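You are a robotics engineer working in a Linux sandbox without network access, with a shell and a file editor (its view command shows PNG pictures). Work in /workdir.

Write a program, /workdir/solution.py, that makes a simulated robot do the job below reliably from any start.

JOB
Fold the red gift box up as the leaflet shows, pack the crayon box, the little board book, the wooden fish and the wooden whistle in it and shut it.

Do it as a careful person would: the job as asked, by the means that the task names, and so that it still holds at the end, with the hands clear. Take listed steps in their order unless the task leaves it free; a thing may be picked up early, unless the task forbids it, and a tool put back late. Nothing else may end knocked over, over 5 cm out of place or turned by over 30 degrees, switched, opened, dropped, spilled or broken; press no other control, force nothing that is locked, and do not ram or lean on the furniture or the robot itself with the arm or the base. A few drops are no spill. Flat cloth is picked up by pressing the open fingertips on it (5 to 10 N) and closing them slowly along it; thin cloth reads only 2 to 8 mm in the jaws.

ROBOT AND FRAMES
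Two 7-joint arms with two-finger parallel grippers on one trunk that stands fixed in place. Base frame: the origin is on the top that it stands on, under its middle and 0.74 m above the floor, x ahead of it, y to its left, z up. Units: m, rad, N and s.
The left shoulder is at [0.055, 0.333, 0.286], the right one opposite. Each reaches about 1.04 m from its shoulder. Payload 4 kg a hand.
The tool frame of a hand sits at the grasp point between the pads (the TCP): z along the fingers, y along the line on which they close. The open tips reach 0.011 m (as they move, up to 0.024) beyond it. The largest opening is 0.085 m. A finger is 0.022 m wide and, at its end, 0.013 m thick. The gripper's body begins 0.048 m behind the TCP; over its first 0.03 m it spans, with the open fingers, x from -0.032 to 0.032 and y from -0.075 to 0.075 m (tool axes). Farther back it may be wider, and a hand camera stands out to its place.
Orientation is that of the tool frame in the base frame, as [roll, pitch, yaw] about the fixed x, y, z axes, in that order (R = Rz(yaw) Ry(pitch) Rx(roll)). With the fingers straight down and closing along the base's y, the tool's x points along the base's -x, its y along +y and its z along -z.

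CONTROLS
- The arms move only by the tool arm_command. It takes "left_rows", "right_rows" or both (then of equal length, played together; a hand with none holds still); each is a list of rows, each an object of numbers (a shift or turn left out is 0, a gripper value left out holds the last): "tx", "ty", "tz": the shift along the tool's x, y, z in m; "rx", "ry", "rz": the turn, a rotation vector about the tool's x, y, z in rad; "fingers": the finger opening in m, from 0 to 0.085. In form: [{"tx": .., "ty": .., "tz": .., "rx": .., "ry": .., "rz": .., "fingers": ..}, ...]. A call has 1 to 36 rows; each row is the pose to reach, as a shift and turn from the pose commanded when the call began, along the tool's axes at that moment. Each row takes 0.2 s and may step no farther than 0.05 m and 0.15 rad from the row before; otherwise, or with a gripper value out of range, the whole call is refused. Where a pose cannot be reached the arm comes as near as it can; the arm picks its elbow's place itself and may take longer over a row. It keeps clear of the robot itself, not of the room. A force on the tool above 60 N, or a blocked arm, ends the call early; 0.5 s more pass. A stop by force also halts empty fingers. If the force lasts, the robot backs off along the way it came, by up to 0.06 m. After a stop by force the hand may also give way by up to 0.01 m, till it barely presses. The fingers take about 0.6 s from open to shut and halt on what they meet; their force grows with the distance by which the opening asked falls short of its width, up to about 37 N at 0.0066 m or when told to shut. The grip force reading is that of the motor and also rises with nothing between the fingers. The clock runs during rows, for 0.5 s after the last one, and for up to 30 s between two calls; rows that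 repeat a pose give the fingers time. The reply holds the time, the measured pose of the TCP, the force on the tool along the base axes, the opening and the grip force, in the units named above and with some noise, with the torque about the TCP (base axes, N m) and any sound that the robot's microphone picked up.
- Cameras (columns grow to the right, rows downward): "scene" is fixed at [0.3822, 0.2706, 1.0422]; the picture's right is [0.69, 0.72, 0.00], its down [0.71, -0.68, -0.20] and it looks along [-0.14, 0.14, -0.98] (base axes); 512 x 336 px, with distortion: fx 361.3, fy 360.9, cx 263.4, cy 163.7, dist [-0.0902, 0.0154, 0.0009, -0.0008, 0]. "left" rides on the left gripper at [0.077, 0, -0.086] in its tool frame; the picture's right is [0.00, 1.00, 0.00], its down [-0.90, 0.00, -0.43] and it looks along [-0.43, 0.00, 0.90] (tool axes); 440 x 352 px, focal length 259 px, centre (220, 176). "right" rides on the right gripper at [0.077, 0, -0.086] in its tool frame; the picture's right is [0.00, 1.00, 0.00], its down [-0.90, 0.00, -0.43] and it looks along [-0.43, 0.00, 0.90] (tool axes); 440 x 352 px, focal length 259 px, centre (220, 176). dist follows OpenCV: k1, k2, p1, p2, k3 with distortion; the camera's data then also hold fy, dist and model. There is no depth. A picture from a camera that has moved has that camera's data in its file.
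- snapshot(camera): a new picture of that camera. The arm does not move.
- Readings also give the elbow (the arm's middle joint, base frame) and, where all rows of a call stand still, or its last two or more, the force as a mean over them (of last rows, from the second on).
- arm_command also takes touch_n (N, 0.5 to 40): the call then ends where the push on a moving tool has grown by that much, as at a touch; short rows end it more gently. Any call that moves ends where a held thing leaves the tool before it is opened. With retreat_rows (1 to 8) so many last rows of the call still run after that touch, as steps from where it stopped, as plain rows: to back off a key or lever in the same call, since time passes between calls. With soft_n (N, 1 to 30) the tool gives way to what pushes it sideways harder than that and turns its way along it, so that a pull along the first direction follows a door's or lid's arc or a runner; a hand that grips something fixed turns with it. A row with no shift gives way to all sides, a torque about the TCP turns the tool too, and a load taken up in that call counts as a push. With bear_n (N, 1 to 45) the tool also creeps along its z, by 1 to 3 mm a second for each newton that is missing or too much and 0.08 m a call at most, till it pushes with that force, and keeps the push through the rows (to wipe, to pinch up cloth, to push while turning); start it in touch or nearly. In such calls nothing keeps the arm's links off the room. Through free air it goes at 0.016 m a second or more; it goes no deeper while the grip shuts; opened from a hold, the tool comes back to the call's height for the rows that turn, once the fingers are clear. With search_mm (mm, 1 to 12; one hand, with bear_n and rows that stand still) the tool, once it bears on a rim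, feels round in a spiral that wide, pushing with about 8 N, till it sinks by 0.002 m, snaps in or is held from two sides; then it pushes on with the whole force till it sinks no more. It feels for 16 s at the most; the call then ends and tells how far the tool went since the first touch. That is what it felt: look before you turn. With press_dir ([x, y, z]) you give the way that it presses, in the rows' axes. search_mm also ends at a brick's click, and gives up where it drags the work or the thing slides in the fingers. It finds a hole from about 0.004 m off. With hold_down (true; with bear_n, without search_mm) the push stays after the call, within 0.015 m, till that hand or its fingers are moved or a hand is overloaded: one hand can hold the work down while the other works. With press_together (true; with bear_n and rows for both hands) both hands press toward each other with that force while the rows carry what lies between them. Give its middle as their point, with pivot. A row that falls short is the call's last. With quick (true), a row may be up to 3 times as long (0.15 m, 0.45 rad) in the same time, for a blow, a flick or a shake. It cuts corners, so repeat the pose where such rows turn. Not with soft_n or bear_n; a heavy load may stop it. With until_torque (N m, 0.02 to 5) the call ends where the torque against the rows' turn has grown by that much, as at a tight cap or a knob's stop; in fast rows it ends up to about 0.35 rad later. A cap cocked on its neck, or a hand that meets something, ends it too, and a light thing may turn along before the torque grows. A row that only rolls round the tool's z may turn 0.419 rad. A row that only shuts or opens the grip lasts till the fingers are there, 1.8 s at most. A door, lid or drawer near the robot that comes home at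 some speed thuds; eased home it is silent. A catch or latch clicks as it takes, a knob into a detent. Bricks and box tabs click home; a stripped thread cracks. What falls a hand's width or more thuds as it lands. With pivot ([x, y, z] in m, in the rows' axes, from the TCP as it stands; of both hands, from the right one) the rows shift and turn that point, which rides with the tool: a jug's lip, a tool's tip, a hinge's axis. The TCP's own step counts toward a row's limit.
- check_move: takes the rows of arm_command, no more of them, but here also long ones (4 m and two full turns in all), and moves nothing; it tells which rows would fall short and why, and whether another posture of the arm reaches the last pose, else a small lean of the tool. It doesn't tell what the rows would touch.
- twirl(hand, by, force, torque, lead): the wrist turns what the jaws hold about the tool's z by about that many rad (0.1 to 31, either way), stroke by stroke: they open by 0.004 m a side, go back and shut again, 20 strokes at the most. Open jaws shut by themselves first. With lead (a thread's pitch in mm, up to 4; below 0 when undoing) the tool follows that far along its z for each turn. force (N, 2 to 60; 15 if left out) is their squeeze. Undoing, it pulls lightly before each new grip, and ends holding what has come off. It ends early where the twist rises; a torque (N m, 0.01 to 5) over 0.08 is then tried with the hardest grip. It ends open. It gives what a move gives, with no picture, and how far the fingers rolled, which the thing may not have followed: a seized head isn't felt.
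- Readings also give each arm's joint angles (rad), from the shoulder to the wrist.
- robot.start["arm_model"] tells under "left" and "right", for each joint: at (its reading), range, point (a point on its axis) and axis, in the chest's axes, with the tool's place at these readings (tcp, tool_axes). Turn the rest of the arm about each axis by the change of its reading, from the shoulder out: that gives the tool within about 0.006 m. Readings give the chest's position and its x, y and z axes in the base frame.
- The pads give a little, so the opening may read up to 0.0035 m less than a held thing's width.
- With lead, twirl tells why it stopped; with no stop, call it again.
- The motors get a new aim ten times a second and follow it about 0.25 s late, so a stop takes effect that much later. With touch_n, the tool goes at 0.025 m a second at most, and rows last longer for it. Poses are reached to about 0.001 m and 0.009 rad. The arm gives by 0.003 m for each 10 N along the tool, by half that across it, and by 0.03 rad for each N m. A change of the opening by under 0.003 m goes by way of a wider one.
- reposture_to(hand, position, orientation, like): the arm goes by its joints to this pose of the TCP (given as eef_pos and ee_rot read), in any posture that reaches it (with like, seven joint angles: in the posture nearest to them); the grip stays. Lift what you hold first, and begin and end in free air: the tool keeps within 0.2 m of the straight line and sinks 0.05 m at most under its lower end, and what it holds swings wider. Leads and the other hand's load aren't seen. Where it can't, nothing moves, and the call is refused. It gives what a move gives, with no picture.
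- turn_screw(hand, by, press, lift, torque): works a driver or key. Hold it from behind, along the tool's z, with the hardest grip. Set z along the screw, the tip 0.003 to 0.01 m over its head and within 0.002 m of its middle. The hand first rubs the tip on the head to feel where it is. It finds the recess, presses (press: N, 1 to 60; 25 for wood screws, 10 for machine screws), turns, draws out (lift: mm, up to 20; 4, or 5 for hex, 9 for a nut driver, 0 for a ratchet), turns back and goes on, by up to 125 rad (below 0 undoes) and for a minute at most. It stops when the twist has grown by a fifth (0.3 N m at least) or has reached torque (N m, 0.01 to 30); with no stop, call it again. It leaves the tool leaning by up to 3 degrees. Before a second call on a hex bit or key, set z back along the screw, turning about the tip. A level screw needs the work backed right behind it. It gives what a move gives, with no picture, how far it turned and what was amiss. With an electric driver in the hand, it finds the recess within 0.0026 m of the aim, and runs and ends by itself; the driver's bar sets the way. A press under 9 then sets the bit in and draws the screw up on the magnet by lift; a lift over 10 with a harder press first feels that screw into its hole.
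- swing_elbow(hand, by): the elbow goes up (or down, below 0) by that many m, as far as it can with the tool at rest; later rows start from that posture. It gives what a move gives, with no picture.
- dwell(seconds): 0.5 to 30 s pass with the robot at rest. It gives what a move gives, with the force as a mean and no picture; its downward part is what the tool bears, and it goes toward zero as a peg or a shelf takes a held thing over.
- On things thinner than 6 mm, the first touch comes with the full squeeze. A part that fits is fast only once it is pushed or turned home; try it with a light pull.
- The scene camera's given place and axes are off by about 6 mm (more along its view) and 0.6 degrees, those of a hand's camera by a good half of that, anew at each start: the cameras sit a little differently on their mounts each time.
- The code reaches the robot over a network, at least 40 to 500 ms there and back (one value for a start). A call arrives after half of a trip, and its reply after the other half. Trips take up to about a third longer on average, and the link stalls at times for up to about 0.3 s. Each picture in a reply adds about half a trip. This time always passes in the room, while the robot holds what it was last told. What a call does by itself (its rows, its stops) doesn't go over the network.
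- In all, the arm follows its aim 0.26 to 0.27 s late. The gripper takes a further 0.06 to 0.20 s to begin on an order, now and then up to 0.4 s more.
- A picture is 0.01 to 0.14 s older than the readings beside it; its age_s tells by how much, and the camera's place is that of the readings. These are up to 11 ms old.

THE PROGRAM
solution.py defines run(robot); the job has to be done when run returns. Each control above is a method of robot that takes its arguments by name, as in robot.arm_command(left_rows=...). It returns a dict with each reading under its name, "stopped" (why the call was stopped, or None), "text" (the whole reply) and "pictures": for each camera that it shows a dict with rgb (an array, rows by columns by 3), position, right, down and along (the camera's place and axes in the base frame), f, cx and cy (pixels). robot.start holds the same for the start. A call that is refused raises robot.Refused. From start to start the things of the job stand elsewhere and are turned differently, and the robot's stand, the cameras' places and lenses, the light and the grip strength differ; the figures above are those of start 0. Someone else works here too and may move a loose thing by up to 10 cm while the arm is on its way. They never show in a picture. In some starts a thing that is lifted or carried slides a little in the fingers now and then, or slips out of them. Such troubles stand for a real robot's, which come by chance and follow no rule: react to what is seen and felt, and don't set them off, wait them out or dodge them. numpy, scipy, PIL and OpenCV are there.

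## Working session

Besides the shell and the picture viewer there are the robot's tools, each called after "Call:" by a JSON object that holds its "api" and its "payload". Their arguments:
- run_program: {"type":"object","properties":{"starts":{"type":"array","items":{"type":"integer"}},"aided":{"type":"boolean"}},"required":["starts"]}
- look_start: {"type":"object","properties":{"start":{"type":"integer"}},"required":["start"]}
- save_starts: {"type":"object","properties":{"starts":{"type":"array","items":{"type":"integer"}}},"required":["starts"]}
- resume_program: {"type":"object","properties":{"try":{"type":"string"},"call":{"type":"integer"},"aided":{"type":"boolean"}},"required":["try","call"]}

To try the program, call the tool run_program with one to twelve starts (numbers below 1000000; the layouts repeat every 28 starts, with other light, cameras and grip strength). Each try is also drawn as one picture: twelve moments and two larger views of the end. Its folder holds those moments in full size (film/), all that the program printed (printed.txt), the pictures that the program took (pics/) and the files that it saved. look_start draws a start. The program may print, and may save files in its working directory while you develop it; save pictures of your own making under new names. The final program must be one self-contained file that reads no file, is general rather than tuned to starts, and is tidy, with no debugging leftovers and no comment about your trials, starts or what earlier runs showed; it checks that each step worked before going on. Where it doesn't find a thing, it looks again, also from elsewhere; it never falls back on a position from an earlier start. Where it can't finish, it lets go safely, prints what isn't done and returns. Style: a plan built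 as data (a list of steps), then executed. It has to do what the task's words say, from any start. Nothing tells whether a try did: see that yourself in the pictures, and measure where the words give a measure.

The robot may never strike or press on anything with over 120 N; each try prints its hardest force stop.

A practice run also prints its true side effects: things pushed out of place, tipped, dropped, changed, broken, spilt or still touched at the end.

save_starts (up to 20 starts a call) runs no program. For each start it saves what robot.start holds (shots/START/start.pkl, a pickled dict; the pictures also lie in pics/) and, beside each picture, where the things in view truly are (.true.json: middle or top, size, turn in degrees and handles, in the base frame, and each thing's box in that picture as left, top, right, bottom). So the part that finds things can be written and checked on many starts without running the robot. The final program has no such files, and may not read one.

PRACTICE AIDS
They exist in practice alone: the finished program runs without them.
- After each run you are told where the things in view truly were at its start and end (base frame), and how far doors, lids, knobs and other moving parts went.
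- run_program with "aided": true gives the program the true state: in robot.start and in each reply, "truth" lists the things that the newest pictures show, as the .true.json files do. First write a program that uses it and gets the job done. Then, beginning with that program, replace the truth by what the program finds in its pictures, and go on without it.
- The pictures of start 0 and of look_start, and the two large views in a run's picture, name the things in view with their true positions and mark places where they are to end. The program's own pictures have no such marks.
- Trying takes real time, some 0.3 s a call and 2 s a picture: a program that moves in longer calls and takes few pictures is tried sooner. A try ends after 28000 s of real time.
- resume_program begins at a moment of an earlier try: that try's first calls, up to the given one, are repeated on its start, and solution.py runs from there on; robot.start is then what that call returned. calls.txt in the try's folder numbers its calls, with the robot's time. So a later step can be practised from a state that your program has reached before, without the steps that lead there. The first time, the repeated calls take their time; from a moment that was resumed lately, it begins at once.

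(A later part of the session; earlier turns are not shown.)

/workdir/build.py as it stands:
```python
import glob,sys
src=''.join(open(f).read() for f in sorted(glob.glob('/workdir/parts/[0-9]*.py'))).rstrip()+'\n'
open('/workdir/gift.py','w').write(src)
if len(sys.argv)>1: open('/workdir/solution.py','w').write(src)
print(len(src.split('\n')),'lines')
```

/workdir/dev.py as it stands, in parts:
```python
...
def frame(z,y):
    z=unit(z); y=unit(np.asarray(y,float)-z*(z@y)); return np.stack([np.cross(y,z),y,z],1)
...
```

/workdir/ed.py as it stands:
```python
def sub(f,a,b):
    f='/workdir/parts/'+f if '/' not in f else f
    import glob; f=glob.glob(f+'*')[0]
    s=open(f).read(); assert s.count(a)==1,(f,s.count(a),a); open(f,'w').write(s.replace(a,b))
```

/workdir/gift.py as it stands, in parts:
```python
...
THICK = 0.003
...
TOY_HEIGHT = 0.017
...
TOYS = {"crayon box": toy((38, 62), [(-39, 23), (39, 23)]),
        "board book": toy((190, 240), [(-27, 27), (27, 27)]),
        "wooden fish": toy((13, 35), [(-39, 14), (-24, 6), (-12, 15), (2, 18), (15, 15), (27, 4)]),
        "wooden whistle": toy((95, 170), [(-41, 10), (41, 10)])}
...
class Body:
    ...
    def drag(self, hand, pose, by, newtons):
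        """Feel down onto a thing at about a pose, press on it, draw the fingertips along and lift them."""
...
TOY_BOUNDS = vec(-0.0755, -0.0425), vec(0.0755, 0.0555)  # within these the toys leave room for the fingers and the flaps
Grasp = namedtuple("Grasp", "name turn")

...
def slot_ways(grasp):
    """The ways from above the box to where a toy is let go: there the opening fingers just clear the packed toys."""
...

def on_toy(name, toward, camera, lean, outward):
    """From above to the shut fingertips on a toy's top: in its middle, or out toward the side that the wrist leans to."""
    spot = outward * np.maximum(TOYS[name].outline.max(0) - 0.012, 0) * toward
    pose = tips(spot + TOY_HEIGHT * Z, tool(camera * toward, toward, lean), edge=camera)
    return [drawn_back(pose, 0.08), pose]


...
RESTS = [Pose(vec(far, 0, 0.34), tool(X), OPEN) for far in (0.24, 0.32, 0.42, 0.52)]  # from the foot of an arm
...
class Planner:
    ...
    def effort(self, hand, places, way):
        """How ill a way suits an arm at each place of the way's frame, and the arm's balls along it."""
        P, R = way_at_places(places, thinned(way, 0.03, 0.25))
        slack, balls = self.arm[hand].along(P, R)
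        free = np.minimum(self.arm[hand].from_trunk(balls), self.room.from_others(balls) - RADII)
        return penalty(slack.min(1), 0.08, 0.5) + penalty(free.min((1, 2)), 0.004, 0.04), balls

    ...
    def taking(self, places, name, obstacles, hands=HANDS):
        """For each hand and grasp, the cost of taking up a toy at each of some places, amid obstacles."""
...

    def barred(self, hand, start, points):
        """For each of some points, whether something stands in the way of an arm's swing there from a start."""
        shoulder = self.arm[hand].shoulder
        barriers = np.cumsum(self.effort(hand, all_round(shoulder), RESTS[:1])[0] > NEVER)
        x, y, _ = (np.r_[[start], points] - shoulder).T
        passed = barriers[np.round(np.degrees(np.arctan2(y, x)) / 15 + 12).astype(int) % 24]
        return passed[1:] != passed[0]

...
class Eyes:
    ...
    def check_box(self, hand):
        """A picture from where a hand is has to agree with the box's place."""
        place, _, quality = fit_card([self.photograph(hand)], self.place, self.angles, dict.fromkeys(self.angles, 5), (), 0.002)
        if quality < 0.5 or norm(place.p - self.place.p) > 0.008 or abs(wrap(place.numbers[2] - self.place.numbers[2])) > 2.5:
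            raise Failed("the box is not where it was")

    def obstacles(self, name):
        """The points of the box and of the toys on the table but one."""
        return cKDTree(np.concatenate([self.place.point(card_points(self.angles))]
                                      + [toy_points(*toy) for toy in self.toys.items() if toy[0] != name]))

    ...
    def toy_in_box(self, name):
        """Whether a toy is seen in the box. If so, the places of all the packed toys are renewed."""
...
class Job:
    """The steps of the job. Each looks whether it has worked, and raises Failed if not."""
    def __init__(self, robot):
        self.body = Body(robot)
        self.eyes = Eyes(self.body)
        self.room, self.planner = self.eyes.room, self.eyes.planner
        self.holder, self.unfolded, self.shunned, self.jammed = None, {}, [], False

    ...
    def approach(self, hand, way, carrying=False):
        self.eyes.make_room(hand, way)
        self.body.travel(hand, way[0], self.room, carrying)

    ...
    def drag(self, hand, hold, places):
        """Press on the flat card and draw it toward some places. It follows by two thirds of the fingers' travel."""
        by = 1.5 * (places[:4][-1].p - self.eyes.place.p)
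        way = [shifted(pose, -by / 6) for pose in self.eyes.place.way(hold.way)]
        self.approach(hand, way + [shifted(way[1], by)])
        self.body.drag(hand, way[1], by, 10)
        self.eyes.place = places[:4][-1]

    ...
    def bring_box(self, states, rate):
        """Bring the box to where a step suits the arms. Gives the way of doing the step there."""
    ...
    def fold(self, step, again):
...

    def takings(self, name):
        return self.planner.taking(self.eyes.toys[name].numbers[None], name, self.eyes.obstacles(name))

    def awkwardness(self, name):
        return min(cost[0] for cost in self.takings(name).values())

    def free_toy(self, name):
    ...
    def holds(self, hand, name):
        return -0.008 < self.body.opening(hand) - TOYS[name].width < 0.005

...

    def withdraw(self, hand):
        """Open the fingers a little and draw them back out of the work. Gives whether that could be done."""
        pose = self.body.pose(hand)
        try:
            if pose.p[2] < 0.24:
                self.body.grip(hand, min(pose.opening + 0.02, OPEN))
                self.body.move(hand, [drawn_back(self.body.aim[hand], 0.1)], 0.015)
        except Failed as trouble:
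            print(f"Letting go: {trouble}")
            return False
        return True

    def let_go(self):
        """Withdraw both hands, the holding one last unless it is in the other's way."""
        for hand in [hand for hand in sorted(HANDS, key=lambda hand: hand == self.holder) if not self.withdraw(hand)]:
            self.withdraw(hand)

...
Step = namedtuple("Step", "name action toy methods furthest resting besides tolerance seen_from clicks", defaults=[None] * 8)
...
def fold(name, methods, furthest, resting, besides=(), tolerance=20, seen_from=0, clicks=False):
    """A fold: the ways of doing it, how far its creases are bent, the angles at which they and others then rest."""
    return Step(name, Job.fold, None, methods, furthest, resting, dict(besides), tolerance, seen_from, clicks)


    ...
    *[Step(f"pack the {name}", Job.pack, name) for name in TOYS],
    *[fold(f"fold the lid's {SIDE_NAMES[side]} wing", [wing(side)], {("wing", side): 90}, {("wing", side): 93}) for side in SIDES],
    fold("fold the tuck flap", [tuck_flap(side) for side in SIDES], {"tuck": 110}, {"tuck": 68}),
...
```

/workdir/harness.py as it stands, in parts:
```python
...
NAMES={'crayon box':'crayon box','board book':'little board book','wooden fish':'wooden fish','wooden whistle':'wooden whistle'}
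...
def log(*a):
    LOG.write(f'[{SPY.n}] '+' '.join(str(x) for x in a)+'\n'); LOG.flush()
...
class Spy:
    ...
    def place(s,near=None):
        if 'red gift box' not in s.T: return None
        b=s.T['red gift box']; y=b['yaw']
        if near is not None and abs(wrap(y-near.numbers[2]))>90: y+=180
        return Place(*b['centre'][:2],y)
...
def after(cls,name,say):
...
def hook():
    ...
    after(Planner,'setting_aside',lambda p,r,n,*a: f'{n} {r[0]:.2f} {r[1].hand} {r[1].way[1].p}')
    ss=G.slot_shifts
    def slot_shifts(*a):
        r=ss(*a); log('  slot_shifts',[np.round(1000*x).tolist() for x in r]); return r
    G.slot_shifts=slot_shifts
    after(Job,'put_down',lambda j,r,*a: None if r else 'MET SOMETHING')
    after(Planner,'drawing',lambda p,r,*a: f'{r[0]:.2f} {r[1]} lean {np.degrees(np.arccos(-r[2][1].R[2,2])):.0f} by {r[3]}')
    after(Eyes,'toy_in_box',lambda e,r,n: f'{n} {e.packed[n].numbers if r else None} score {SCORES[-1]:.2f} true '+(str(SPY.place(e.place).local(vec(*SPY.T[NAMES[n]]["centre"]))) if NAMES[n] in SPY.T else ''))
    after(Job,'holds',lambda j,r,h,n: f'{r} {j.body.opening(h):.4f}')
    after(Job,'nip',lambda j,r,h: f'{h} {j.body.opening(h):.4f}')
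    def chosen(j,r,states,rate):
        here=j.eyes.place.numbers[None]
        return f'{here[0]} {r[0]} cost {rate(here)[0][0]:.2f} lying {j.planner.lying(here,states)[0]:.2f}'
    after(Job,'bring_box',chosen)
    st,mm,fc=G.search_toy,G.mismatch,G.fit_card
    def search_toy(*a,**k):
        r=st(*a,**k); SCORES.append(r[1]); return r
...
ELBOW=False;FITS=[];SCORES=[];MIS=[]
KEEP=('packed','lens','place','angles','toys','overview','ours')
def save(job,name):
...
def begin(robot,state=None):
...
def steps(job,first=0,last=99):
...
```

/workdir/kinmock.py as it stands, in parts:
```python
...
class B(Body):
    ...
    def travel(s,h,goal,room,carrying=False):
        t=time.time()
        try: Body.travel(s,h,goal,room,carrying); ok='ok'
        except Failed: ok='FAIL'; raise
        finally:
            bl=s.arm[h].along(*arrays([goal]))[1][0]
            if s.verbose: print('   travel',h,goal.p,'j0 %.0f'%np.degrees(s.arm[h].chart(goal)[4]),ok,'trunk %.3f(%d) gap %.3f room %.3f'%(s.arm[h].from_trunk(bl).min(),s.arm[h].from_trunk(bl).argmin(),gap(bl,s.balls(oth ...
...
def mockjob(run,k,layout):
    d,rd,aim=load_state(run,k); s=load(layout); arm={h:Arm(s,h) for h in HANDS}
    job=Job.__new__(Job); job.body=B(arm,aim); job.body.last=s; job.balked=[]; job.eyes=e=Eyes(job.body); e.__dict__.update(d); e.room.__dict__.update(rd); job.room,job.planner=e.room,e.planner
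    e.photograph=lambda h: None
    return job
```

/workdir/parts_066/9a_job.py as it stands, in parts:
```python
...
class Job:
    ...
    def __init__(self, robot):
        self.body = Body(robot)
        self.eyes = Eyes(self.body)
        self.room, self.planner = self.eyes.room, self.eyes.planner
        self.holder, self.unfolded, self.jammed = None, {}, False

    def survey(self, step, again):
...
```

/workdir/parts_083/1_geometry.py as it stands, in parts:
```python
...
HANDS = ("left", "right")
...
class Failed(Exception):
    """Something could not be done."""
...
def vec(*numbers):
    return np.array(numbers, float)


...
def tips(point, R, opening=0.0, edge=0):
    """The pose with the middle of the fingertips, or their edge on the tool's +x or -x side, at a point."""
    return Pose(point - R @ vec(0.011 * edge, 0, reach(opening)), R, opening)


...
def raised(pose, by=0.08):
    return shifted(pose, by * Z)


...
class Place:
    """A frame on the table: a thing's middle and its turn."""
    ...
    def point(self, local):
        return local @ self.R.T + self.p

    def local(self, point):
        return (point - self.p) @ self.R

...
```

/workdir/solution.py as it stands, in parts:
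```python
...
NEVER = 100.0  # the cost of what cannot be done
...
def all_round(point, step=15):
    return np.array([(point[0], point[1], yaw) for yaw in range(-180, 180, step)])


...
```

View /workdir/v/a.png

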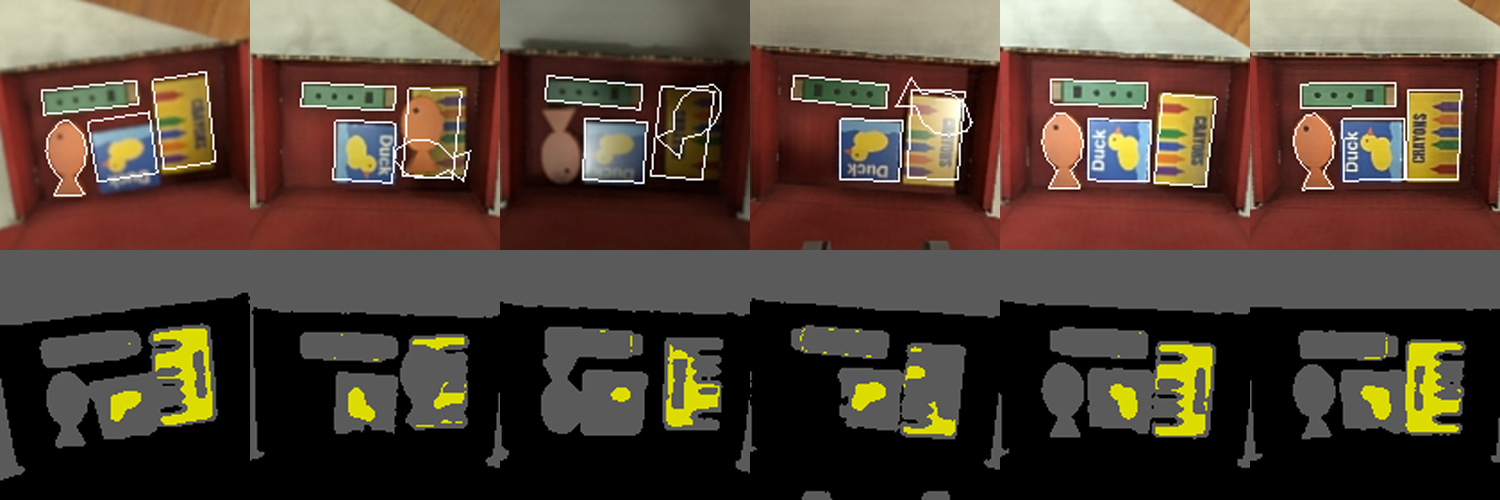

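```bash
cd /workdir && python - <<'E'
from ed import sub
sub('7','''def on_toy(name, toward''','''def straying(name, place):
    """The shift that brings a packed toy within bounds, if it lies where a flap of the lid would come down on it."""
    corners = place.point(TOYS[name].outline)[:, :2]
    low, high = corners.min(0), corners.max(0)
    in_the_way = max(-low[0], high[0]) > WINGS_AT or low[1] < TUCK_AT
    return in_the_way * vec(*np.maximum(TOY_BOUNDS[0] - low, 0) - np.maximum(high - TOY_BOUNDS[1], 0), 0)


def on_packed(name, place):
    """The ways from above to the shut fingertips on a packed toy, with the hand turned as for packing it."""
    poses = [tips(place.p + (THICK + TOY_HEIGHT) * Z, way[1].R) for way in slot_ways(Grasp(name, 0))]
    return [[raised(pose, 0.094), pose] for pose in poses]


def on_toy(name, toward''')
sub('7','''Grasp = namedtuple''','''WINGS_AT, TUCK_AT = 0.0795, -0.05  # the u and the v beyond which the flaps come down
Grasp = namedtuple''')
sub('8','''    def barred(self''','''    def reaching(self, places, ways):
        """At each place of the box, the cost of the easiest of some ways for either hand, and that hand and way."""
        options = list(product(HANDS, ways))
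        costs = np.array([self.effort(hand, places, way)[0] for hand, way in options])
        return costs.min(0), [options[k] for k in costs.argmin(0)]

    def barred(self''')
sub('9a','''    def withdraw(self, hand):''','''    def draw_packed(self, name, by):
        """Press on a packed toy and draw it along by a shift in the box's frame. It lags a little behind the fingers."""
        eyes = self.eyes
        hand, way = self.bring_box([eyes.angles], lambda places: self.planner.reaching(places, on_packed(name, eyes.packed[name])))
        way = eyes.place.way(way)
        self.approach(hand, way)
        eyes.check_box(hand)
        self.body.drag(hand, way[1], 1.3 * eyes.place.R @ by, 4)
        eyes.packed[name] = Place(*eyes.packed[name].numbers + by)
        if not eyes.toy_in_box(name):
            raise Failed(f"the {name} is not seen in the box")

    def tidy(self, step, again):
        for name in list(TOYS) * 3:
            by = straying(name, self.eyes.packed[name])
            if by.any():
                self.draw_packed(name, by)

    def withdraw(self, hand):''')
sub('9b','''    *[fold(f"fold the lid's''','''    Step("draw the toys out of the way of the lid's flaps", Job.tidy),
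    *[fold(f"fold the lid's''')
sub('9a','''    def takings(self, name):
        return self.planner.taking(self.eyes.toys[name].numbers[None], name, self.eyes.obstacles(name))

    def awkwardness(self, name):
        return min(cost[0] for cost in self.takings(name).values())
''','''    def takings(self, name, grudge=2.0):
        """The costs of taking up a toy, with a grudge against a hand for each time that it found no way with it."""
        costs = self.planner.taking(self.eyes.toys[name].numbers[None], name, self.eyes.obstacles(name))
        return {(hand, grasp): cost + grudge * self.balked.count((hand, name)) for (hand, grasp), cost in costs.items()}

    def awkwardness(self, name):
        return min(cost[0] for cost in self.takings(name, 0).values())
''')
sub('9a','''        except Failed:
            if self.holds(hand, name):''','''        except Failed as trouble:
            if isinstance(trouble, Blocked):
                self.balked.append((hand, name))
            if self.holds(hand, name):''')
sub('9a','''self.holder, self.unfolded, self.shunned, self.jammed = None, {}, [], False''','''self.holder, self.unfolded, self.jammed = None, {}, False
        self.shunned, self.balked = [], []''')
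E
python build.py; sed -n 78,94p parts/1_geometry.py; grep -h -A2 " drawing " runs/08*/log.txt | cut -c1-130 | head -12
python - <<'E'
s=open('/workdir/harness.py').read()
s=s.replace("""    after(Job,'holds',""","""    after(Job,'draw_packed',lambda j,r,n,by: f'{n} by {1000*by} -> '+' ; '.join(f'{k[-4:]} {1000*p.p[:2]} T {1000*SPY.place(j.eyes.place).local(vec(*SPY.T[NAMES[k]]["centre"]))[:2]}' for k,p in j.eyes.packed.items()))
    after(Job,'holds',""")
s=s.replace("KEEP=('packed',","KEEP=('cast','packed',")
open('/workdir/harness.py','w').write(s)
E
cat > dev_stray.py <<'E'
import sys; sys.path.insert(0,'/workdir')
from harness import *
def run(robot):
    job,spy=begin(robot)
    k=int(np.asarray(robot.start['pictures']['left']['rgb']).sum())%4; log('VARIANT',k)
    ss=G.slot_shifts
    if k==0: G.slot_shifts=lambda name,packed: [s+vec(0.017,0,0)*(name=='wooden whistle') for s in ss(name,packed)]
    if not steps(job,0,10): return
    try:
        if k==1: job.draw_packed('crayon box',vec(-0.009,0,0))
        if k==2: job.draw_packed('wooden fish',vec(0.009,0,0))
        if k==3: job.draw_packed('wooden whistle',vec(0.016,-0.013,0))
    except Failed as e: log('FORCED FAILED',e); job.let_go()
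    steps(job,11)
E
cat > t28.py <<'E'
from kinmock import *
for run,L in (('082_start112',0),('082_start115',3),('082_start137',25)):
    job=mockjob(run,10,L); e=job.eyes
    for n in TOYS:
        c,ch=job.planner.reaching(e.place.numbers[None],on_packed(n,e.packed[n])); print(run,n,c,ch[0][0],ch[0][1][1].p,straying(n,e.packed[n]),straying(n,Place(*e.packed[n].numbers+vec(.018*np.sign(e.packed[n].p[0]),-.012,0))))
E
python t28.py
```

```text
2034 lines

def tool(camera_side, toward=X, lean=0.0):
    """Tool axes: the fingers down, the camera on the given side, the wrist then leaned toward a direction."""
    return turn(unit(np.cross(Z, toward)), lean) @ np.stack([camera_side, np.cross(-Z, camera_side), -Z], 1)


def reach(opening):
    """How far the fingertips stand out beyond the TCP."""
    return np.sqrt(0.057 ** 2 - (opening / 2 - 0.0058) ** 2) - 0.0328


def tips(point, R, opening=0.0, edge=0):
    """The pose with the middle of the fingertips, or their edge on the tool's +x or -x side, at a point."""
    return Pose(point - R @ vec(0.011 * edge, 0, reach(opening)), R, opening)


def finger_ends(pose, back=0.0):
[321]   drawing 0.33 left lean 40 by [-0.0919  0.0771  0.    ] 
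[329]   spot_toy crayon box [ -0.0279   0.6976 162.    ] err -1.4 1.2 yaw 2 scores [0.78 0.64] 
[329]   destination 0.21 right 6 -> [  0.3397   0.0871 146.3692] (9s)
--
[342]   drawing 0.16 right lean 40 by [0.046  0.0386 0.    ] 
[354]   spot_toy crayon box [  0.0919   0.1765 147.    ] err -0.9 -2.4 yaw -1 scores [0.76 0.68] 
[354]   bring_box [  0.2622  -0.1121 178.6352] right cost 0.01 lying 0.05 
--
[293]   drawing 0.36 right lean 10 by [-0.0208 -0.1182  0.    ] 
[305]   spot_toy crayon box none scores [0.33 0.38] 
[308]   spot_toy crayon box [ 0.2082  0.1927 81.    ] err -0.9 1.1 yaw -2 scores [0.75 0.77] 
--
082_start112 crayon box [0.] left [-0.051  0.003  0.043] [0. 0. 0.] [0.018 0.    0.   ]
082_start112 board book [0.] left [0.006 0.014 0.043] [0. 0. 0.] [0. 0. 0.]
082_start112 wooden fish [0.] right [0.055 0.011 0.043] [ 0. -0.  0.] [-0.016  0.     0.   ]
082_start112 wooden whistle [0.] right [ 0.025 -0.028  0.044] [0. 0. 0.] [-0.009  0.008  0.   ]
082_start115 crayon box [0.] left [-0.049  0.004  0.043] [0. 0. 0.] [0.016 0.    0.   ]
082_start115 board book [0.] left [0.006 0.011 0.043] [0. 0. 0.] [0. 0. 0.]
082_start115 wooden fish [0.] left [0.055 0.009 0.043] [0. 0. 0.] [-0.015  0.     0.   ]
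082_start115 wooden whistle [0.] right [ 0.027 -0.03   0.044] [0. 0. 0.] [-0.011  0.009  0.   ]
082_start137 crayon box [0.] right [-0.05  -0.001  0.043] [0. 0. 0.] [0.016 0.004 0.   ]
082_start137 board book [0.] right [0.005 0.019 0.043] [0. 0. 0.] [0. 0. 0.]
082_start137 wooden fish [0.] right [0.054 0.01  0.043] [0. 0. 0.] [-0.015  0.     0.   ]
082_start137 wooden whistle [0.] right [ 0.027 -0.031  0.044] [0. 0. 0.] [-0.01   0.011  0.   ]
```

```bash
cd /workdir && python - <<'E'
from ed import sub
sub('8','''        passed = barriers[np.round(np.degrees(np.arctan2(y, x)) / 15 + 12).astype(int) % 24]
''','''        passed = barriers[np.searchsorted(bearings[1:, 2] - 7.5, np.degrees(np.arctan2(y, x)))]
''')
sub('8','''        shoulder = self.arm[hand].shoulder
        barriers = np.cumsum(self.effort(hand, all_round(shoulder), RESTS[:1])[0] > NEVER)
        x, y, _ = (np.r_[[start], points] - shoulder).T
''','''        bearings = all_round(self.arm[hand].shoulder)
        barriers = np.cumsum(self.effort(hand, bearings, RESTS[:1])[0] > NEVER)
        x, y, _ = (np.r_[[start], points] - self.arm[hand].shoulder).T
''')
sub('9a','''    def tidy(self, step, again):
''','''    def tidy(self, step, again):
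        """Draw each packed toy clear of the flaps, anew while it is still seen in their way, as long as there is hope."""
''')
E
python build.py && python t23.py | tail -5 && cp dev_stray.py solution.py && cp -r parts parts_084
```

```text
2035 lines
1.7493045703214587 left [0.147 0.105 0.029]
   travel right [ 0.337 -0.49   0.34 ] j0 -30 ok trunk 0.192(15) gap 0.193 room 0.244 0.1s
   travel left [ 0.319 -0.237  0.126] j0 -71 ok trunk 0.086(22) gap 0.084 room 0.089 0.1s
   travel left [0.134 0.083 0.126] j0 -84 ok trunk 0.016(13) gap 0.236 room 0.052 0.5s
{'left': (array([0.134, 0.083, 0.126]), -84), 'right': (array([ 0.337, -0.49 ,  0.34 ]), -30)}
```

Call:
{"api": "run_program", "payload": {"starts": [146,162,158,142,144,148,153,156,161,163], "aided": true}}

```text
start 146: the program ran to its end; ended at 2317 s after 865 calls; force stops 0; side effects: none; picture: runs/084_start146/film.png
truly, at the start (base frame, m): red gift box middle [0.205, -0.218, 0.002], turned 78.0 degrees; crayon box middle [0.389, -0.652, 0.009], turned -117.0 degrees; red gift box inside top [0.201, -0.217, 0.003], turned 78.0 degrees; little board book middle [0.393, -0.259, 0.009], turned -123.0 degrees; wooden fish middle [0.509, -0.441, 0.009], turned -134.0 degrees; wooden whistle middle [0.378, -0.405, 0.009], turned -130.0 degrees; gift box leaflet middle [0.422, -0.011, 0.133], turned -51.0 degrees; red gift box right front ear middle [0.314, -0.117, 0.002], turned to -0.0 degrees (shut 90.0, open 0.0); red gift box right inner wall middle [0.243, -0.029, 0.002], turned to 0.0 degrees (shut 90.0, open 0.0); red gift box right wall top middle [0.237, -0.06, 0.002], turned to 0.0 degrees (shut 90.0, open 0.0); red gift box right outer wall middle [0.23, -0.093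, 0.002], turned to -0.0 degrees (shut 90.0, open 0.0); red gift box right back ear middle [0.144, -0.082, 0.002], turned to 0.0 degrees (shut 90.0, open 0.0); red gift box front wall middle [0.291, -0.236, 0.002], turned to 0.0 degrees (shut 90.0, open 0.0); red gift box back wall middle [0.118, -0.2, 0.002], turned to -0.0 degrees (shut 90.0, open 0.0); red gift box right lid wing middle [0.054, -0.076, 0.002], turned to 0.0 degrees (shut 90.0, open 0.0); red gift box left front ear middle [0.266, -0.354, 0.002], turned to -0.0 degrees (shut 90.0, open 0.0)
truly, at the end (base frame, m): red gift box middle [0.432, -0.434, 0.002], turned -5.0 degrees; crayon box middle [0.599, -0.34, 0.009], turned -120.0 degrees; red gift box inside top [0.432, -0.43, 0.003], turned -5.0 degrees; little board book middle [0.151, 0.23, 0.009], turned -91.0 degrees; wooden fish middle [0.124, 0.118, 0.009], turned -123.0 degrees; wooden whistle middle [0.661, -0.19, 0.009], turned 180.0 degrees; red gift box tuck flap middle [0.438, -0.366, 0.201], turned to 0.4 degrees (shut 90.0, open 0.0); red gift box right lid wing middle [0.546, -0.38, 0.119], turned to 0.7 degrees (shut 90.0, open 0.0); gift box leaflet middle [0.422, -0.011, 0.133], turned -51.0 degrees; red gift box lid middle [0.438, -0.37, 0.118], turned to 0.8 degrees (shut 90.0, open 0.0); red gift box right wall top middle [0.527, -0.443, 0.061], turned to 82.4 degrees (shut 90.0, open 0.0); red gift box right back ear middle [0.53, -0.408, 0.031], turned to 89.5 degrees (shut 90.0, open 0.0); red gift box right inner wall middle [0.523, -0.442, 0.032], turned to 96.8 degrees (shut 90.0, open 0.0); red gift box right outer wall middle [0.53, -0.443, 0.031], turned to 89.6 degrees (shut 90.0, open 0.0); red gift box left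 lid wing middle [0.329, -0.36, 0.119], turned to 0.2 degrees (shut 90.0, open 0.0); red gift box back wall middle [0.437, -0.374, 0.031], turned to 86.8 degrees (shut 90.0, open 0.0)
truly, parts that move: red gift box right front ear turns from 90 (shut) to 0 (open) degrees: -0 at the start, -23.8 to 151.4 on the way, 89.5 at the end; red gift box right inner wall turns from 90 (shut) to 0 (open) degrees: 0 at the start, 0 to 109.5 on the way, 96.8 at the end; red gift box right wall top turns from 90 (shut) to 0 (open) degrees: 0 at the start, -0.5 to 93.9 on the way, 82.4 at the end; red gift box right outer wall turns from 90 (shut) to 0 (open) degrees: -0 at the start, -1.5 to 90.4 on the way, 89.6 at the end; red gift box right back ear turns from 90 (shut) to 0 (open) degrees: 0 at the start, -27.8 to 146.9 on the way, 89.5 at the end; red gift box front wall turns from 90 (shut) to 0 (open) degrees: 0 at the start, 0 to 144.8 on the way, 89.7 at the end; red gift box back wall turns from 90 (shut) to 0 (open) degrees: -0 at the start, -0 to 147.9 on the way, 86.8 at the end; red gift box right lid wing turns from 90 (shut) to 0 (open) degrees: 0 at the start, -0.1 to 2.2 on the way, 0.7 at the end
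Letting go: the right hand fell short of its way
Letting go: the right hand fell short of its way
Could not roll the left wall over its ears and lock it: the card did not lock
Could not pack the crayon box: the crayon box is not where it can be taken up
Could not pack the crayon box: the crayon box lies out of the hands' reach
Could not pack the crayon box: the crayon box lies out of the hands' reach
Could not pack the crayon box: the crayon box lies out of the hands' reach
Could not pack the crayon box: the crayon box lies out of the hands' reach
Could not pack the crayon box: the crayon box lies out of the hands' reach
FAILED at 7 pack the crayon box

start 162: the program ran to its end; ended at 1903 s after 686 calls; force stops 0; side effects: none; picture: runs/084_start162/film.png
truly, at the start (base frame, m): red gift box middle [0.183, -0.099, 0.002], turned 59.0 degrees; crayon box middle [0.279, 0.279, 0.009], turned -106.0 degrees; red gift box inside top [0.179, -0.097, 0.003], turned 59.0 degrees; little board book middle [0.151, 0.196, 0.009], turned 5.0 degrees; wooden fish middle [0.031, 0.213, 0.009], turned -70.0 degrees; wooden whistle middle [0.197, 0.326, 0.009], turned -78.0 degrees; red gift box right front ear middle [0.319, -0.039, 0.002], turned to -0.0 degrees (shut 90.0, open 0.0); red gift box right inner wall middle [0.281, 0.068, 0.002], turned to 0.0 degrees (shut 90.0, open 0.0); red gift box right wall top middle [0.265, 0.04, 0.002], turned to 0.0 degrees (shut 90.0, open 0.0); red gift box right outer wall middle [0.248, 0.011, 0.002], turned to -0.0 degrees (shut 90.0, open 0.0); red gift box front wall middle [0.259, -0.144, 0.002], turned to 0.0 degrees (shut 90.0, open 0.0); red gift box right back ear middle [0.169,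 0.05, 0.002], turned to 0.0 degrees (shut 90.0, open 0.0); red gift box back wall middle [0.106, -0.054, 0.002], turned to -0.0 degrees (shut 90.0, open 0.0); red gift box right lid wing middle [0.086, 0.085, 0.002], turned to 0.0 degrees (shut 90.0, open 0.0); red gift box left front ear middle [0.196, -0.247, 0.002], turned to -0.0 degrees (shut 90.0, open 0.0)
truly, at the end (base frame, m): red gift box left wall top middle [0.268, 0.029, 0.061], turned to 80.5 degrees (shut 90.0, open 0.0); red gift box right wall top middle [0.222, -0.156, 0.061], turned to 81.1 degrees (shut 90.0, open 0.0); red gift box left lid wing middle [0.266, 0.02, 0.037], turned to 93.4 degrees (shut 90.0, open 0.0); red gift box left inner wall middle [0.267, 0.025, 0.033], turned to 98.7 degrees (shut 90.0, open 0.0); red gift box left outer wall middle [0.269, 0.032, 0.031], turned to 89.6 degrees (shut 90.0, open 0.0); red gift box lid middle [0.245, -0.063, 0.059], turned to 90.6 degrees (shut 90.0, open 0.0); red gift box right lid wing middle [0.225, -0.145, 0.037], turned to 98.4 degrees (shut 90.0, open 0.0); red gift box right inner wall middle [0.223, -0.152, 0.033], turned to 98.1 degrees (shut 90.0, open 0.0); red gift box right outer wall middle [0.221, -0.159, 0.031], turned to 89.6 degrees (shut 90.0, open 0.0); red gift box back wall middle [0.302, -0.077, 0.031], turned to 91.3 degrees (shut 90.0, open 0.0); red gift box front wall middle [0.187, -0.049, 0.031], turned to 89.1 degrees (shut 90.0, open 0.0)
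truly, parts that move: red gift box right front ear turns from 90 (shut) to 0 (open) degrees: -0 at the start, -23.5 to 152.3 on the way, 89.5 at the end; red gift box right inner wall turns from 90 (shut) to 0 (open) degrees: 0 at the start, 0 to 106.6 on the way, 98.1 at the end; red gift box right wall top turns from 90 (shut) to 0 (open) degrees: 0 at the start, -0.5 to 92.9 on the way, 81.1 at the end; red gift box right outer wall turns from 90 (shut) to 0 (open) degrees: -0 at the start, -0.4 to 90.4 on the way, 89.6 at the end; red gift box front wall turns from 90 (shut) to 0 (open) degrees: 0 at the start, 0 to 144.7 on the way, 89.1 at the end; red gift box right back ear turns from 90 (shut) to 0 (open) degrees: 0 at the start, -27.8 to 148.5 on the way, 89.5 at the end; red gift box back wall turns from 90 (shut) to 0 (open) degrees: -0 at the start, -0 to 147.7 on the way, 91.3 at the end; red gift box right lid wing turns from 90 (shut) to 0 (open) degrees: 0 at the start, 0 to 166.3 on the way, 98.4 at the end

start 158: the program ran to its end; ended at 2056 s after 756 calls; force stops 0; side effects: none; picture: runs/084_start158/film.png
truly, at the start (base frame, m): red gift box middle [0.238, -0.1, 0.002], turned 74.0 degrees; crayon box middle [0.268, 0.257, 0.009], turned 114.0 degrees; red gift box inside top [0.234, -0.099, 0.003], turned 74.0 degrees; little board book middle [0.047, 0.125, 0.009], turned -1.0 degrees; wooden fish middle [0.129, 0.229, 0.009], turned 32.0 degrees; wooden whistle middle [0.165, 0.448, 0.009], turned 35.0 degrees; red gift box right front ear middle [0.355, -0.008, 0.002], turned to -0.0 degrees (shut 90.0, open 0.0); red gift box right inner wall middle [0.292, 0.085, 0.002], turned to 0.0 degrees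 (shut 90.0, open 0.0); red gift box right wall top middle [0.283, 0.054, 0.002], turned to 0.0 degrees (shut 90.0, open 0.0); red gift box right outer wall middle [0.274, 0.023, 0.002], turned to -0.0 degrees (shut 90.0, open 0.0); red gift box right back ear middle [0.188, 0.041, 0.002], turned to 0.0 degrees (shut 90.0, open 0.0); red gift box front wall middle [0.322, -0.125, 0.002], turned to 0.0 degrees (shut 90.0, open 0.0); red gift box back wall middle [0.152, -0.075, 0.002], turned to -0.0 degrees (shut 90.0, open 0.0); red gift box right lid wing middle [0.099, 0.054, 0.002], turned to 0.0 degrees (shut 90.0, open 0.0); red gift box left front ear middle [0.287, -0.241, 0.002], turned to -0.0 degrees (shut 90.0, open 0.0); red gift box lid middle [0.069, -0.051, 0.002], turned to -0.0 degrees (shut 90.0, open 0.0)
truly, at the end (base frame, m): red gift box right wall top middle [0.284, 0.03, 0.061], turned to 81.6 degrees (shut 90.0, open 0.0); red gift box left wall top middle [0.22, 0.209, 0.061], turned to 82.6 degrees (shut 90.0, open 0.0); red gift box right lid wing middle [0.281, 0.038, 0.036], turned to 92.0 degrees (shut 90.0, open 0.0); red gift box right inner wall middle [0.283, 0.033, 0.033], turned to 97.6 degrees (shut 90.0, open 0.0); red gift box right outer wall middle [0.286, 0.027, 0.031], turned to 89.6 degrees (shut 90.0, open 0.0); red gift box lid middle [0.253, 0.119, 0.058], turned to 91.0 degrees (shut 90.0, open 0.0); red gift box left lid wing middle [0.223, 0.2, 0.036], turned to 92.7 degrees (shut 90.0, open 0.0); red gift box left inner wall middle [0.221, 0.205, 0.032], turned to 96.7 degrees (shut 90.0, open 0.0); red gift box left outer wall middle [0.219, 0.212, 0.031], turned to 89.6 degrees (shut 90.0, open 0.0); red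 gift box back wall middle [0.307, 0.139, 0.031], turned to 91.3 degrees (shut 90.0, open 0.0); red gift box front wall middle [0.196, 0.099, 0.031], turned to 89.1 degrees (shut 90.0, open 0.0)
truly, parts that move: red gift box right front ear turns from 90 (shut) to 0 (open) degrees: -0 at the start, -22 to 150.3 on the way, 89.5 at the end; red gift box right inner wall turns from 90 (shut) to 0 (open) degrees: 0 at the start, 0 to 107.2 on the way, 97.6 at the end; red gift box right wall top turns from 90 (shut) to 0 (open) degrees: 0 at the start, -0.5 to 90.9 on the way, 81.6 at the end; red gift box right outer wall turns from 90 (shut) to 0 (open) degrees: -0 at the start, -0.1 to 90.4 on the way, 89.6 at the end; red gift box right back ear turns from 90 (shut) to 0 (open) degrees: 0 at the start, -27.1 to 151.3 on the way, 89.5 at the end; red gift box front wall turns from 90 (shut) to 0 (open) degrees: 0 at the start, 0 to 144.2 on the way, 89.1 at the end; red gift box back wall turns from 90 (shut) to 0 (open) degrees: -0 at the start, -0 to 147.2 on the way, 91.3 at the end; red gift box right lid wing turns from 90 (shut) to 0 (open) degrees: 0 at the start, 0 to 154.8 on the way, 92 at the end
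Could not pack the wooden whistle: there was nothing under the fingertips

start 142: the program ran to its end; ended at 1889 s after 656 calls; force stops 0; side effects: none; picture: runs/084_start142/film.png
truly, at the start (base frame, m): red gift box middle [0.289, 0.162, 0.002], turned 51.0 degrees; crayon box middle [0.345, 0.546, 0.009], turned 172.0 degrees; red gift box inside top [0.286, 0.164, 0.003], turned 51.0 degrees; little board book middle [0.13, 0.55, 0.009], turned -39.0 degrees; wooden fish middle [0.308, 0.427, 0.009], turned 75.0 degrees; red gift box front wall middle [0.357, 0.106, 0.002], turned to 0.0 degrees (shut 90.0, open 0.0); red gift box right inner wall middle [0.411, 0.311, 0.002], turned to 0.0 degrees (shut 90.0, open 0.0); red gift box left front ear middle [0.28, 0.013, 0.002], turned to -0.0 degrees (shut 90.0, open 0.0); red gift box right wall top middle [0.39, 0.286, 0.002], turned to 0.0 degrees (shut 90.0, open 0.0); red gift box right back ear middle [0.298, 0.31, 0.002], turned to 0.0 degrees (shut 90.0, open 0.0); red gift box right front ear middle [0.433, 0.2, 0.002], turned to -0.0 degrees (shut 90.0, open 0.0); red gift box right outer wall middle [0.37, 0.261, 0.002], turned to -0.0 degrees (shut 90.0, open 0.0); red gift box left outer wall middle [0.208, 0.062, 0.002], turned to -0.0 degrees (shut 90.0, open 0.0); red gift box left wall top middle [0.187, 0.037, 0.002], turned to 0.0 degrees (shut 90.0, open 0.0); red gift box right lid wing middle [0.221, 0.357, 0.002], turned to 0.0 degrees (shut 90.0, open 0.0); red gift box left inner wall middle [0.167, 0.012, 0.002], turned to 0.0 degrees (shut 90.0, open 0.0)
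truly, at the end (base frame, m): red gift box middle [0.271, -0.049, 0.002], turned -98.0 degrees; red gift box left wall top middle [0.284, 0.045, 0.061], turned to 81.3 degrees (shut 90.0, open 0.0); red gift box right wall top middle [0.259, -0.143, 0.061], turned to 81.4 degrees (shut 90.0, open 0.0); red gift box left lid wing middle [0.282, 0.035, 0.037], turned to 96.1 degrees (shut 90.0, open 0.0); red gift box left inner wall middle [0.283, 0.042, 0.033], turned to 97.9 degrees (shut 90.0, open 0.0); red gift box left outer wall middle [0.284, 0.049, 0.031], turned to 89.6 degrees (shut 90.0, open 0.0); red gift box lid middle [0.271, -0.049, 0.058], turned to 91.0 degrees (shut 90.0, open 0.0); red gift box right lid wing middle [0.26, -0.135, 0.036], turned to 89.9 degrees (shut 90.0, open 0.0); red gift box right inner wall middle [0.259, -0.14, 0.033], turned to 97.8 degrees (shut 90.0, open 0.0); red gift box right outer wall middle [0.258, -0.147, 0.031], turned to 89.6 degrees (shut 90.0, open 0.0); red gift box back wall middle [0.329, -0.057, 0.031], turned to 91.3 degrees (shut 90.0, open 0.0); red gift box front wall middle [0.212, -0.041, 0.031], turned to 89.0 degrees (shut 90.0, open 0.0); red gift box tuck flap middle [0.215, -0.042, 0.03], turned to 88.6 degrees (shut 90.0, open 0.0); pillar middle [0.175, -0.465, 0.083], turned 90.0 degrees; small candle middle [0.235, -0.455, 0.036], turned 90.0 degrees
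truly, parts that move: red gift box front wall turns from 90 (shut) to 0 (open) degrees: 0 at the start, 0 to 144.6 on the way, 89 at the end; red gift box right inner wall turns from 90 (shut) to 0 (open) degrees: 0 at the start, 0 to 108.5 on the way, 97.8 at the end; red gift box left front ear turns from 90 (shut) to 0 (open) degrees: -0 at the start, -23.2 to 151 on the way, 89.5 at the end; red gift box right wall top turns from 90 (shut) to 0 (open) degrees: 0 at the start, -0.6 to 93.8 on the way, 81.4 at the end; red gift box right back ear turns from 90 (shut) to 0 (open) degrees: 0 at the start, -28.2 to 149.4 on the way, 89.5 at the end; red gift box right front ear turns from 90 (shut) to 0 (open) degrees: -0 at the start, -23.2 to 154.6 on the way, 89.5 at the end; red gift box right outer wall turns from 90 (shut) to 0 (open) degrees: -0 at the start, -1.7 to 90.4 on the way, 89.6 at the end; red gift box left outer wall turns from 90 (shut) to 0 (open) degrees: -0 at the start, -0 to 90.4 on the way, 89.6 at the end

start 144: the program ran to its end; ended at 2005 s after 605 calls; force stops 0; side effects: none; picture: runs/084_start144/film.png
truly, at the start (base frame, m): red gift box middle [0.275, 0.271, 0.002], turned 87.0 degrees; crayon box middle [0.042, 0.556, 0.009], turned 80.0 degrees; red gift box inside top [0.271, 0.271, 0.003], turned 87.0 degrees; little board book middle [0.276, 0.573, 0.009], turned -128.0 degrees; wooden fish middle [0.079, 0.684, 0.009], turned 48.0 degrees; wooden whistle middle [0.267, 0.673, 0.009], turned 90.0 degrees; red gift box left front ear middle [0.355, 0.145, 0.002], turned to -0.0 degrees (shut 90.0, open 0.0); red gift box left wall top middle [0.266, 0.11, 0.002], turned to 0.0 degrees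 (shut 90.0, open 0.0); red gift box left inner wall middle [0.264, 0.078, 0.002], turned to 0.0 degrees (shut 90.0, open 0.0); red gift box right inner wall middle [0.286, 0.464, 0.002], turned to 0.0 degrees (shut 90.0, open 0.0); red gift box left outer wall middle [0.268, 0.143, 0.002], turned to -0.0 degrees (shut 90.0, open 0.0); red gift box front wall middle [0.363, 0.266, 0.002], turned to 0.0 degrees (shut 90.0, open 0.0); red gift box right front ear middle [0.369, 0.387, 0.002], turned to -0.0 degrees (shut 90.0, open 0.0); red gift box right wall top middle [0.284, 0.431, 0.002], turned to 0.0 degrees (shut 90.0, open 0.0); red gift box right outer wall middle [0.282, 0.398, 0.002], turned to -0.0 degrees (shut 90.0, open 0.0); red gift box left back ear middle [0.181, 0.155, 0.002], turned to 0.0 degrees (shut 90.0, open 0.0)
truly, at the end (base frame, m): red gift box right wall top middle [0.277, 0.011, 0.061], turned to 84.5 degrees (shut 90.0, open 0.0); red gift box left wall top middle [0.225, 0.195, 0.061], turned to 81.1 degrees (shut 90.0, open 0.0); red gift box right lid wing middle [0.275, 0.021, 0.037], turned to 96.0 degrees (shut 90.0, open 0.0); red gift box right outer wall middle [0.278, 0.008, 0.031], turned to 89.6 degrees (shut 90.0, open 0.0); red gift box right inner wall middle [0.276, 0.015, 0.032], turned to 94.8 degrees (shut 90.0, open 0.0); red gift box lid middle [0.252, 0.103, 0.058], turned to 91.0 degrees (shut 90.0, open 0.0); red gift box left lid wing middle [0.228, 0.186, 0.036], turned to 92.2 degrees (shut 90.0, open 0.0); red gift box left inner wall middle [0.226, 0.191, 0.033], turned to 98.1 degrees (shut 90.0, open 0.0); red gift box left outer wall middle [0.224, 0.198, 0.031], turned to 89.6 degrees (shut 90.0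, open 0.0); red gift box back wall middle [0.307, 0.119, 0.031], turned to 91.3 degrees (shut 90.0, open 0.0); red gift box front wall middle [0.194, 0.087, 0.031], turned to 89.1 degrees (shut 90.0, open 0.0); pillar middle [0.175, -0.365, 0.083], turned 90.0 degrees; small candle middle [0.235, -0.355, 0.036], turned 90.0 degrees
truly, parts that move: red gift box left front ear turns from 90 (shut) to 0 (open) degrees: -0 at the start, -19.9 to 152.9 on the way, 89.5 at the end; red gift box left wall top turns from 90 (shut) to 0 (open) degrees: 0 at the start, 0 to 92.9 on the way, 81.1 at the end; red gift box left inner wall turns from 90 (shut) to 0 (open) degrees: 0 at the start, 0 to 100.1 on the way, 98.1 at the end; red gift box right inner wall turns from 90 (shut) to 0 (open) degrees: 0 at the start, 0 to 105.9 on the way, 94.8 at the end; red gift box left outer wall turns from 90 (shut) to 0 (open) degrees: -0 at the start, -0 to 90.4 on the way, 89.6 at the end; red gift box front wall turns from 90 (shut) to 0 (open) degrees: 0 at the start, 0 to 145 on the way, 89.1 at the end; red gift box right front ear turns from 90 (shut) to 0 (open) degrees: -0 at the start, -19.9 to 149.1 on the way, 89.5 at the end; red gift box right wall top turns from 90 (shut) to 0 (open) degrees: 0 at the start, -0.5 to 93.9 on the way, 84.5 at the end

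start 148: the program ran to its end; ended at 2147 s after 684 calls; force stops 0; side effects: none; picture: runs/084_start148/film.png
truly, at the start (base frame, m): red gift box middle [0.25, 0.284, 0.002], turned 116.0 degrees; crayon box middle [0.247, 0.596, 0.009], turned 143.0 degrees; red gift box inside top [0.247, 0.282, 0.003], turned 116.0 degrees; wooden whistle middle [-0.002, 0.745, 0.009], turned -36.0 degrees; red gift box left inner wall middle [0.335, 0.11, 0.002], turned to 0.0 degrees (shut 90.0, open 0.0); red gift box left wall top middle [0.321, 0.139, 0.002], turned to 0.0 degrees (shut 90.0, open 0.0); red gift box left outer wall middle [0.307, 0.169, 0.002], turned to -0.0 degrees (shut 90.0, open 0.0); red gift box left front ear middle [0.382, 0.214, 0.002], turned to -0.0 degrees (shut 90.0, open 0.0); red gift box left back ear middle [0.225, 0.137, 0.002], turned to 0.0 degrees (shut 90.0, open 0.0); red gift box left lid wing middle [0.14, 0.108, 0.002], turned to 0.0 degrees (shut 90.0, open 0.0); red gift box right front ear middle [0.275, 0.431, 0.002], turned to -0.0 degrees (shut 90.0, open 0.0); red gift box front wall middle [0.329, 0.323, 0.002], turned to 0.0 degrees (shut 90.0, open 0.0); red gift box back wall middle [0.171, 0.245, 0.002], turned to -0.0 degrees (shut 90.0, open 0.0); red gift box lid middle [0.093, 0.206, 0.002], turned to -0.0 degrees (shut 90.0, open 0.0); red gift box right inner wall middle [0.165, 0.457, 0.002], turned to 0.0 degrees (shut 90.0, open 0.0); red gift box right wall top middle [0.179, 0.428, 0.002], turned to 0.0 degrees (shut 90.0, open 0.0)
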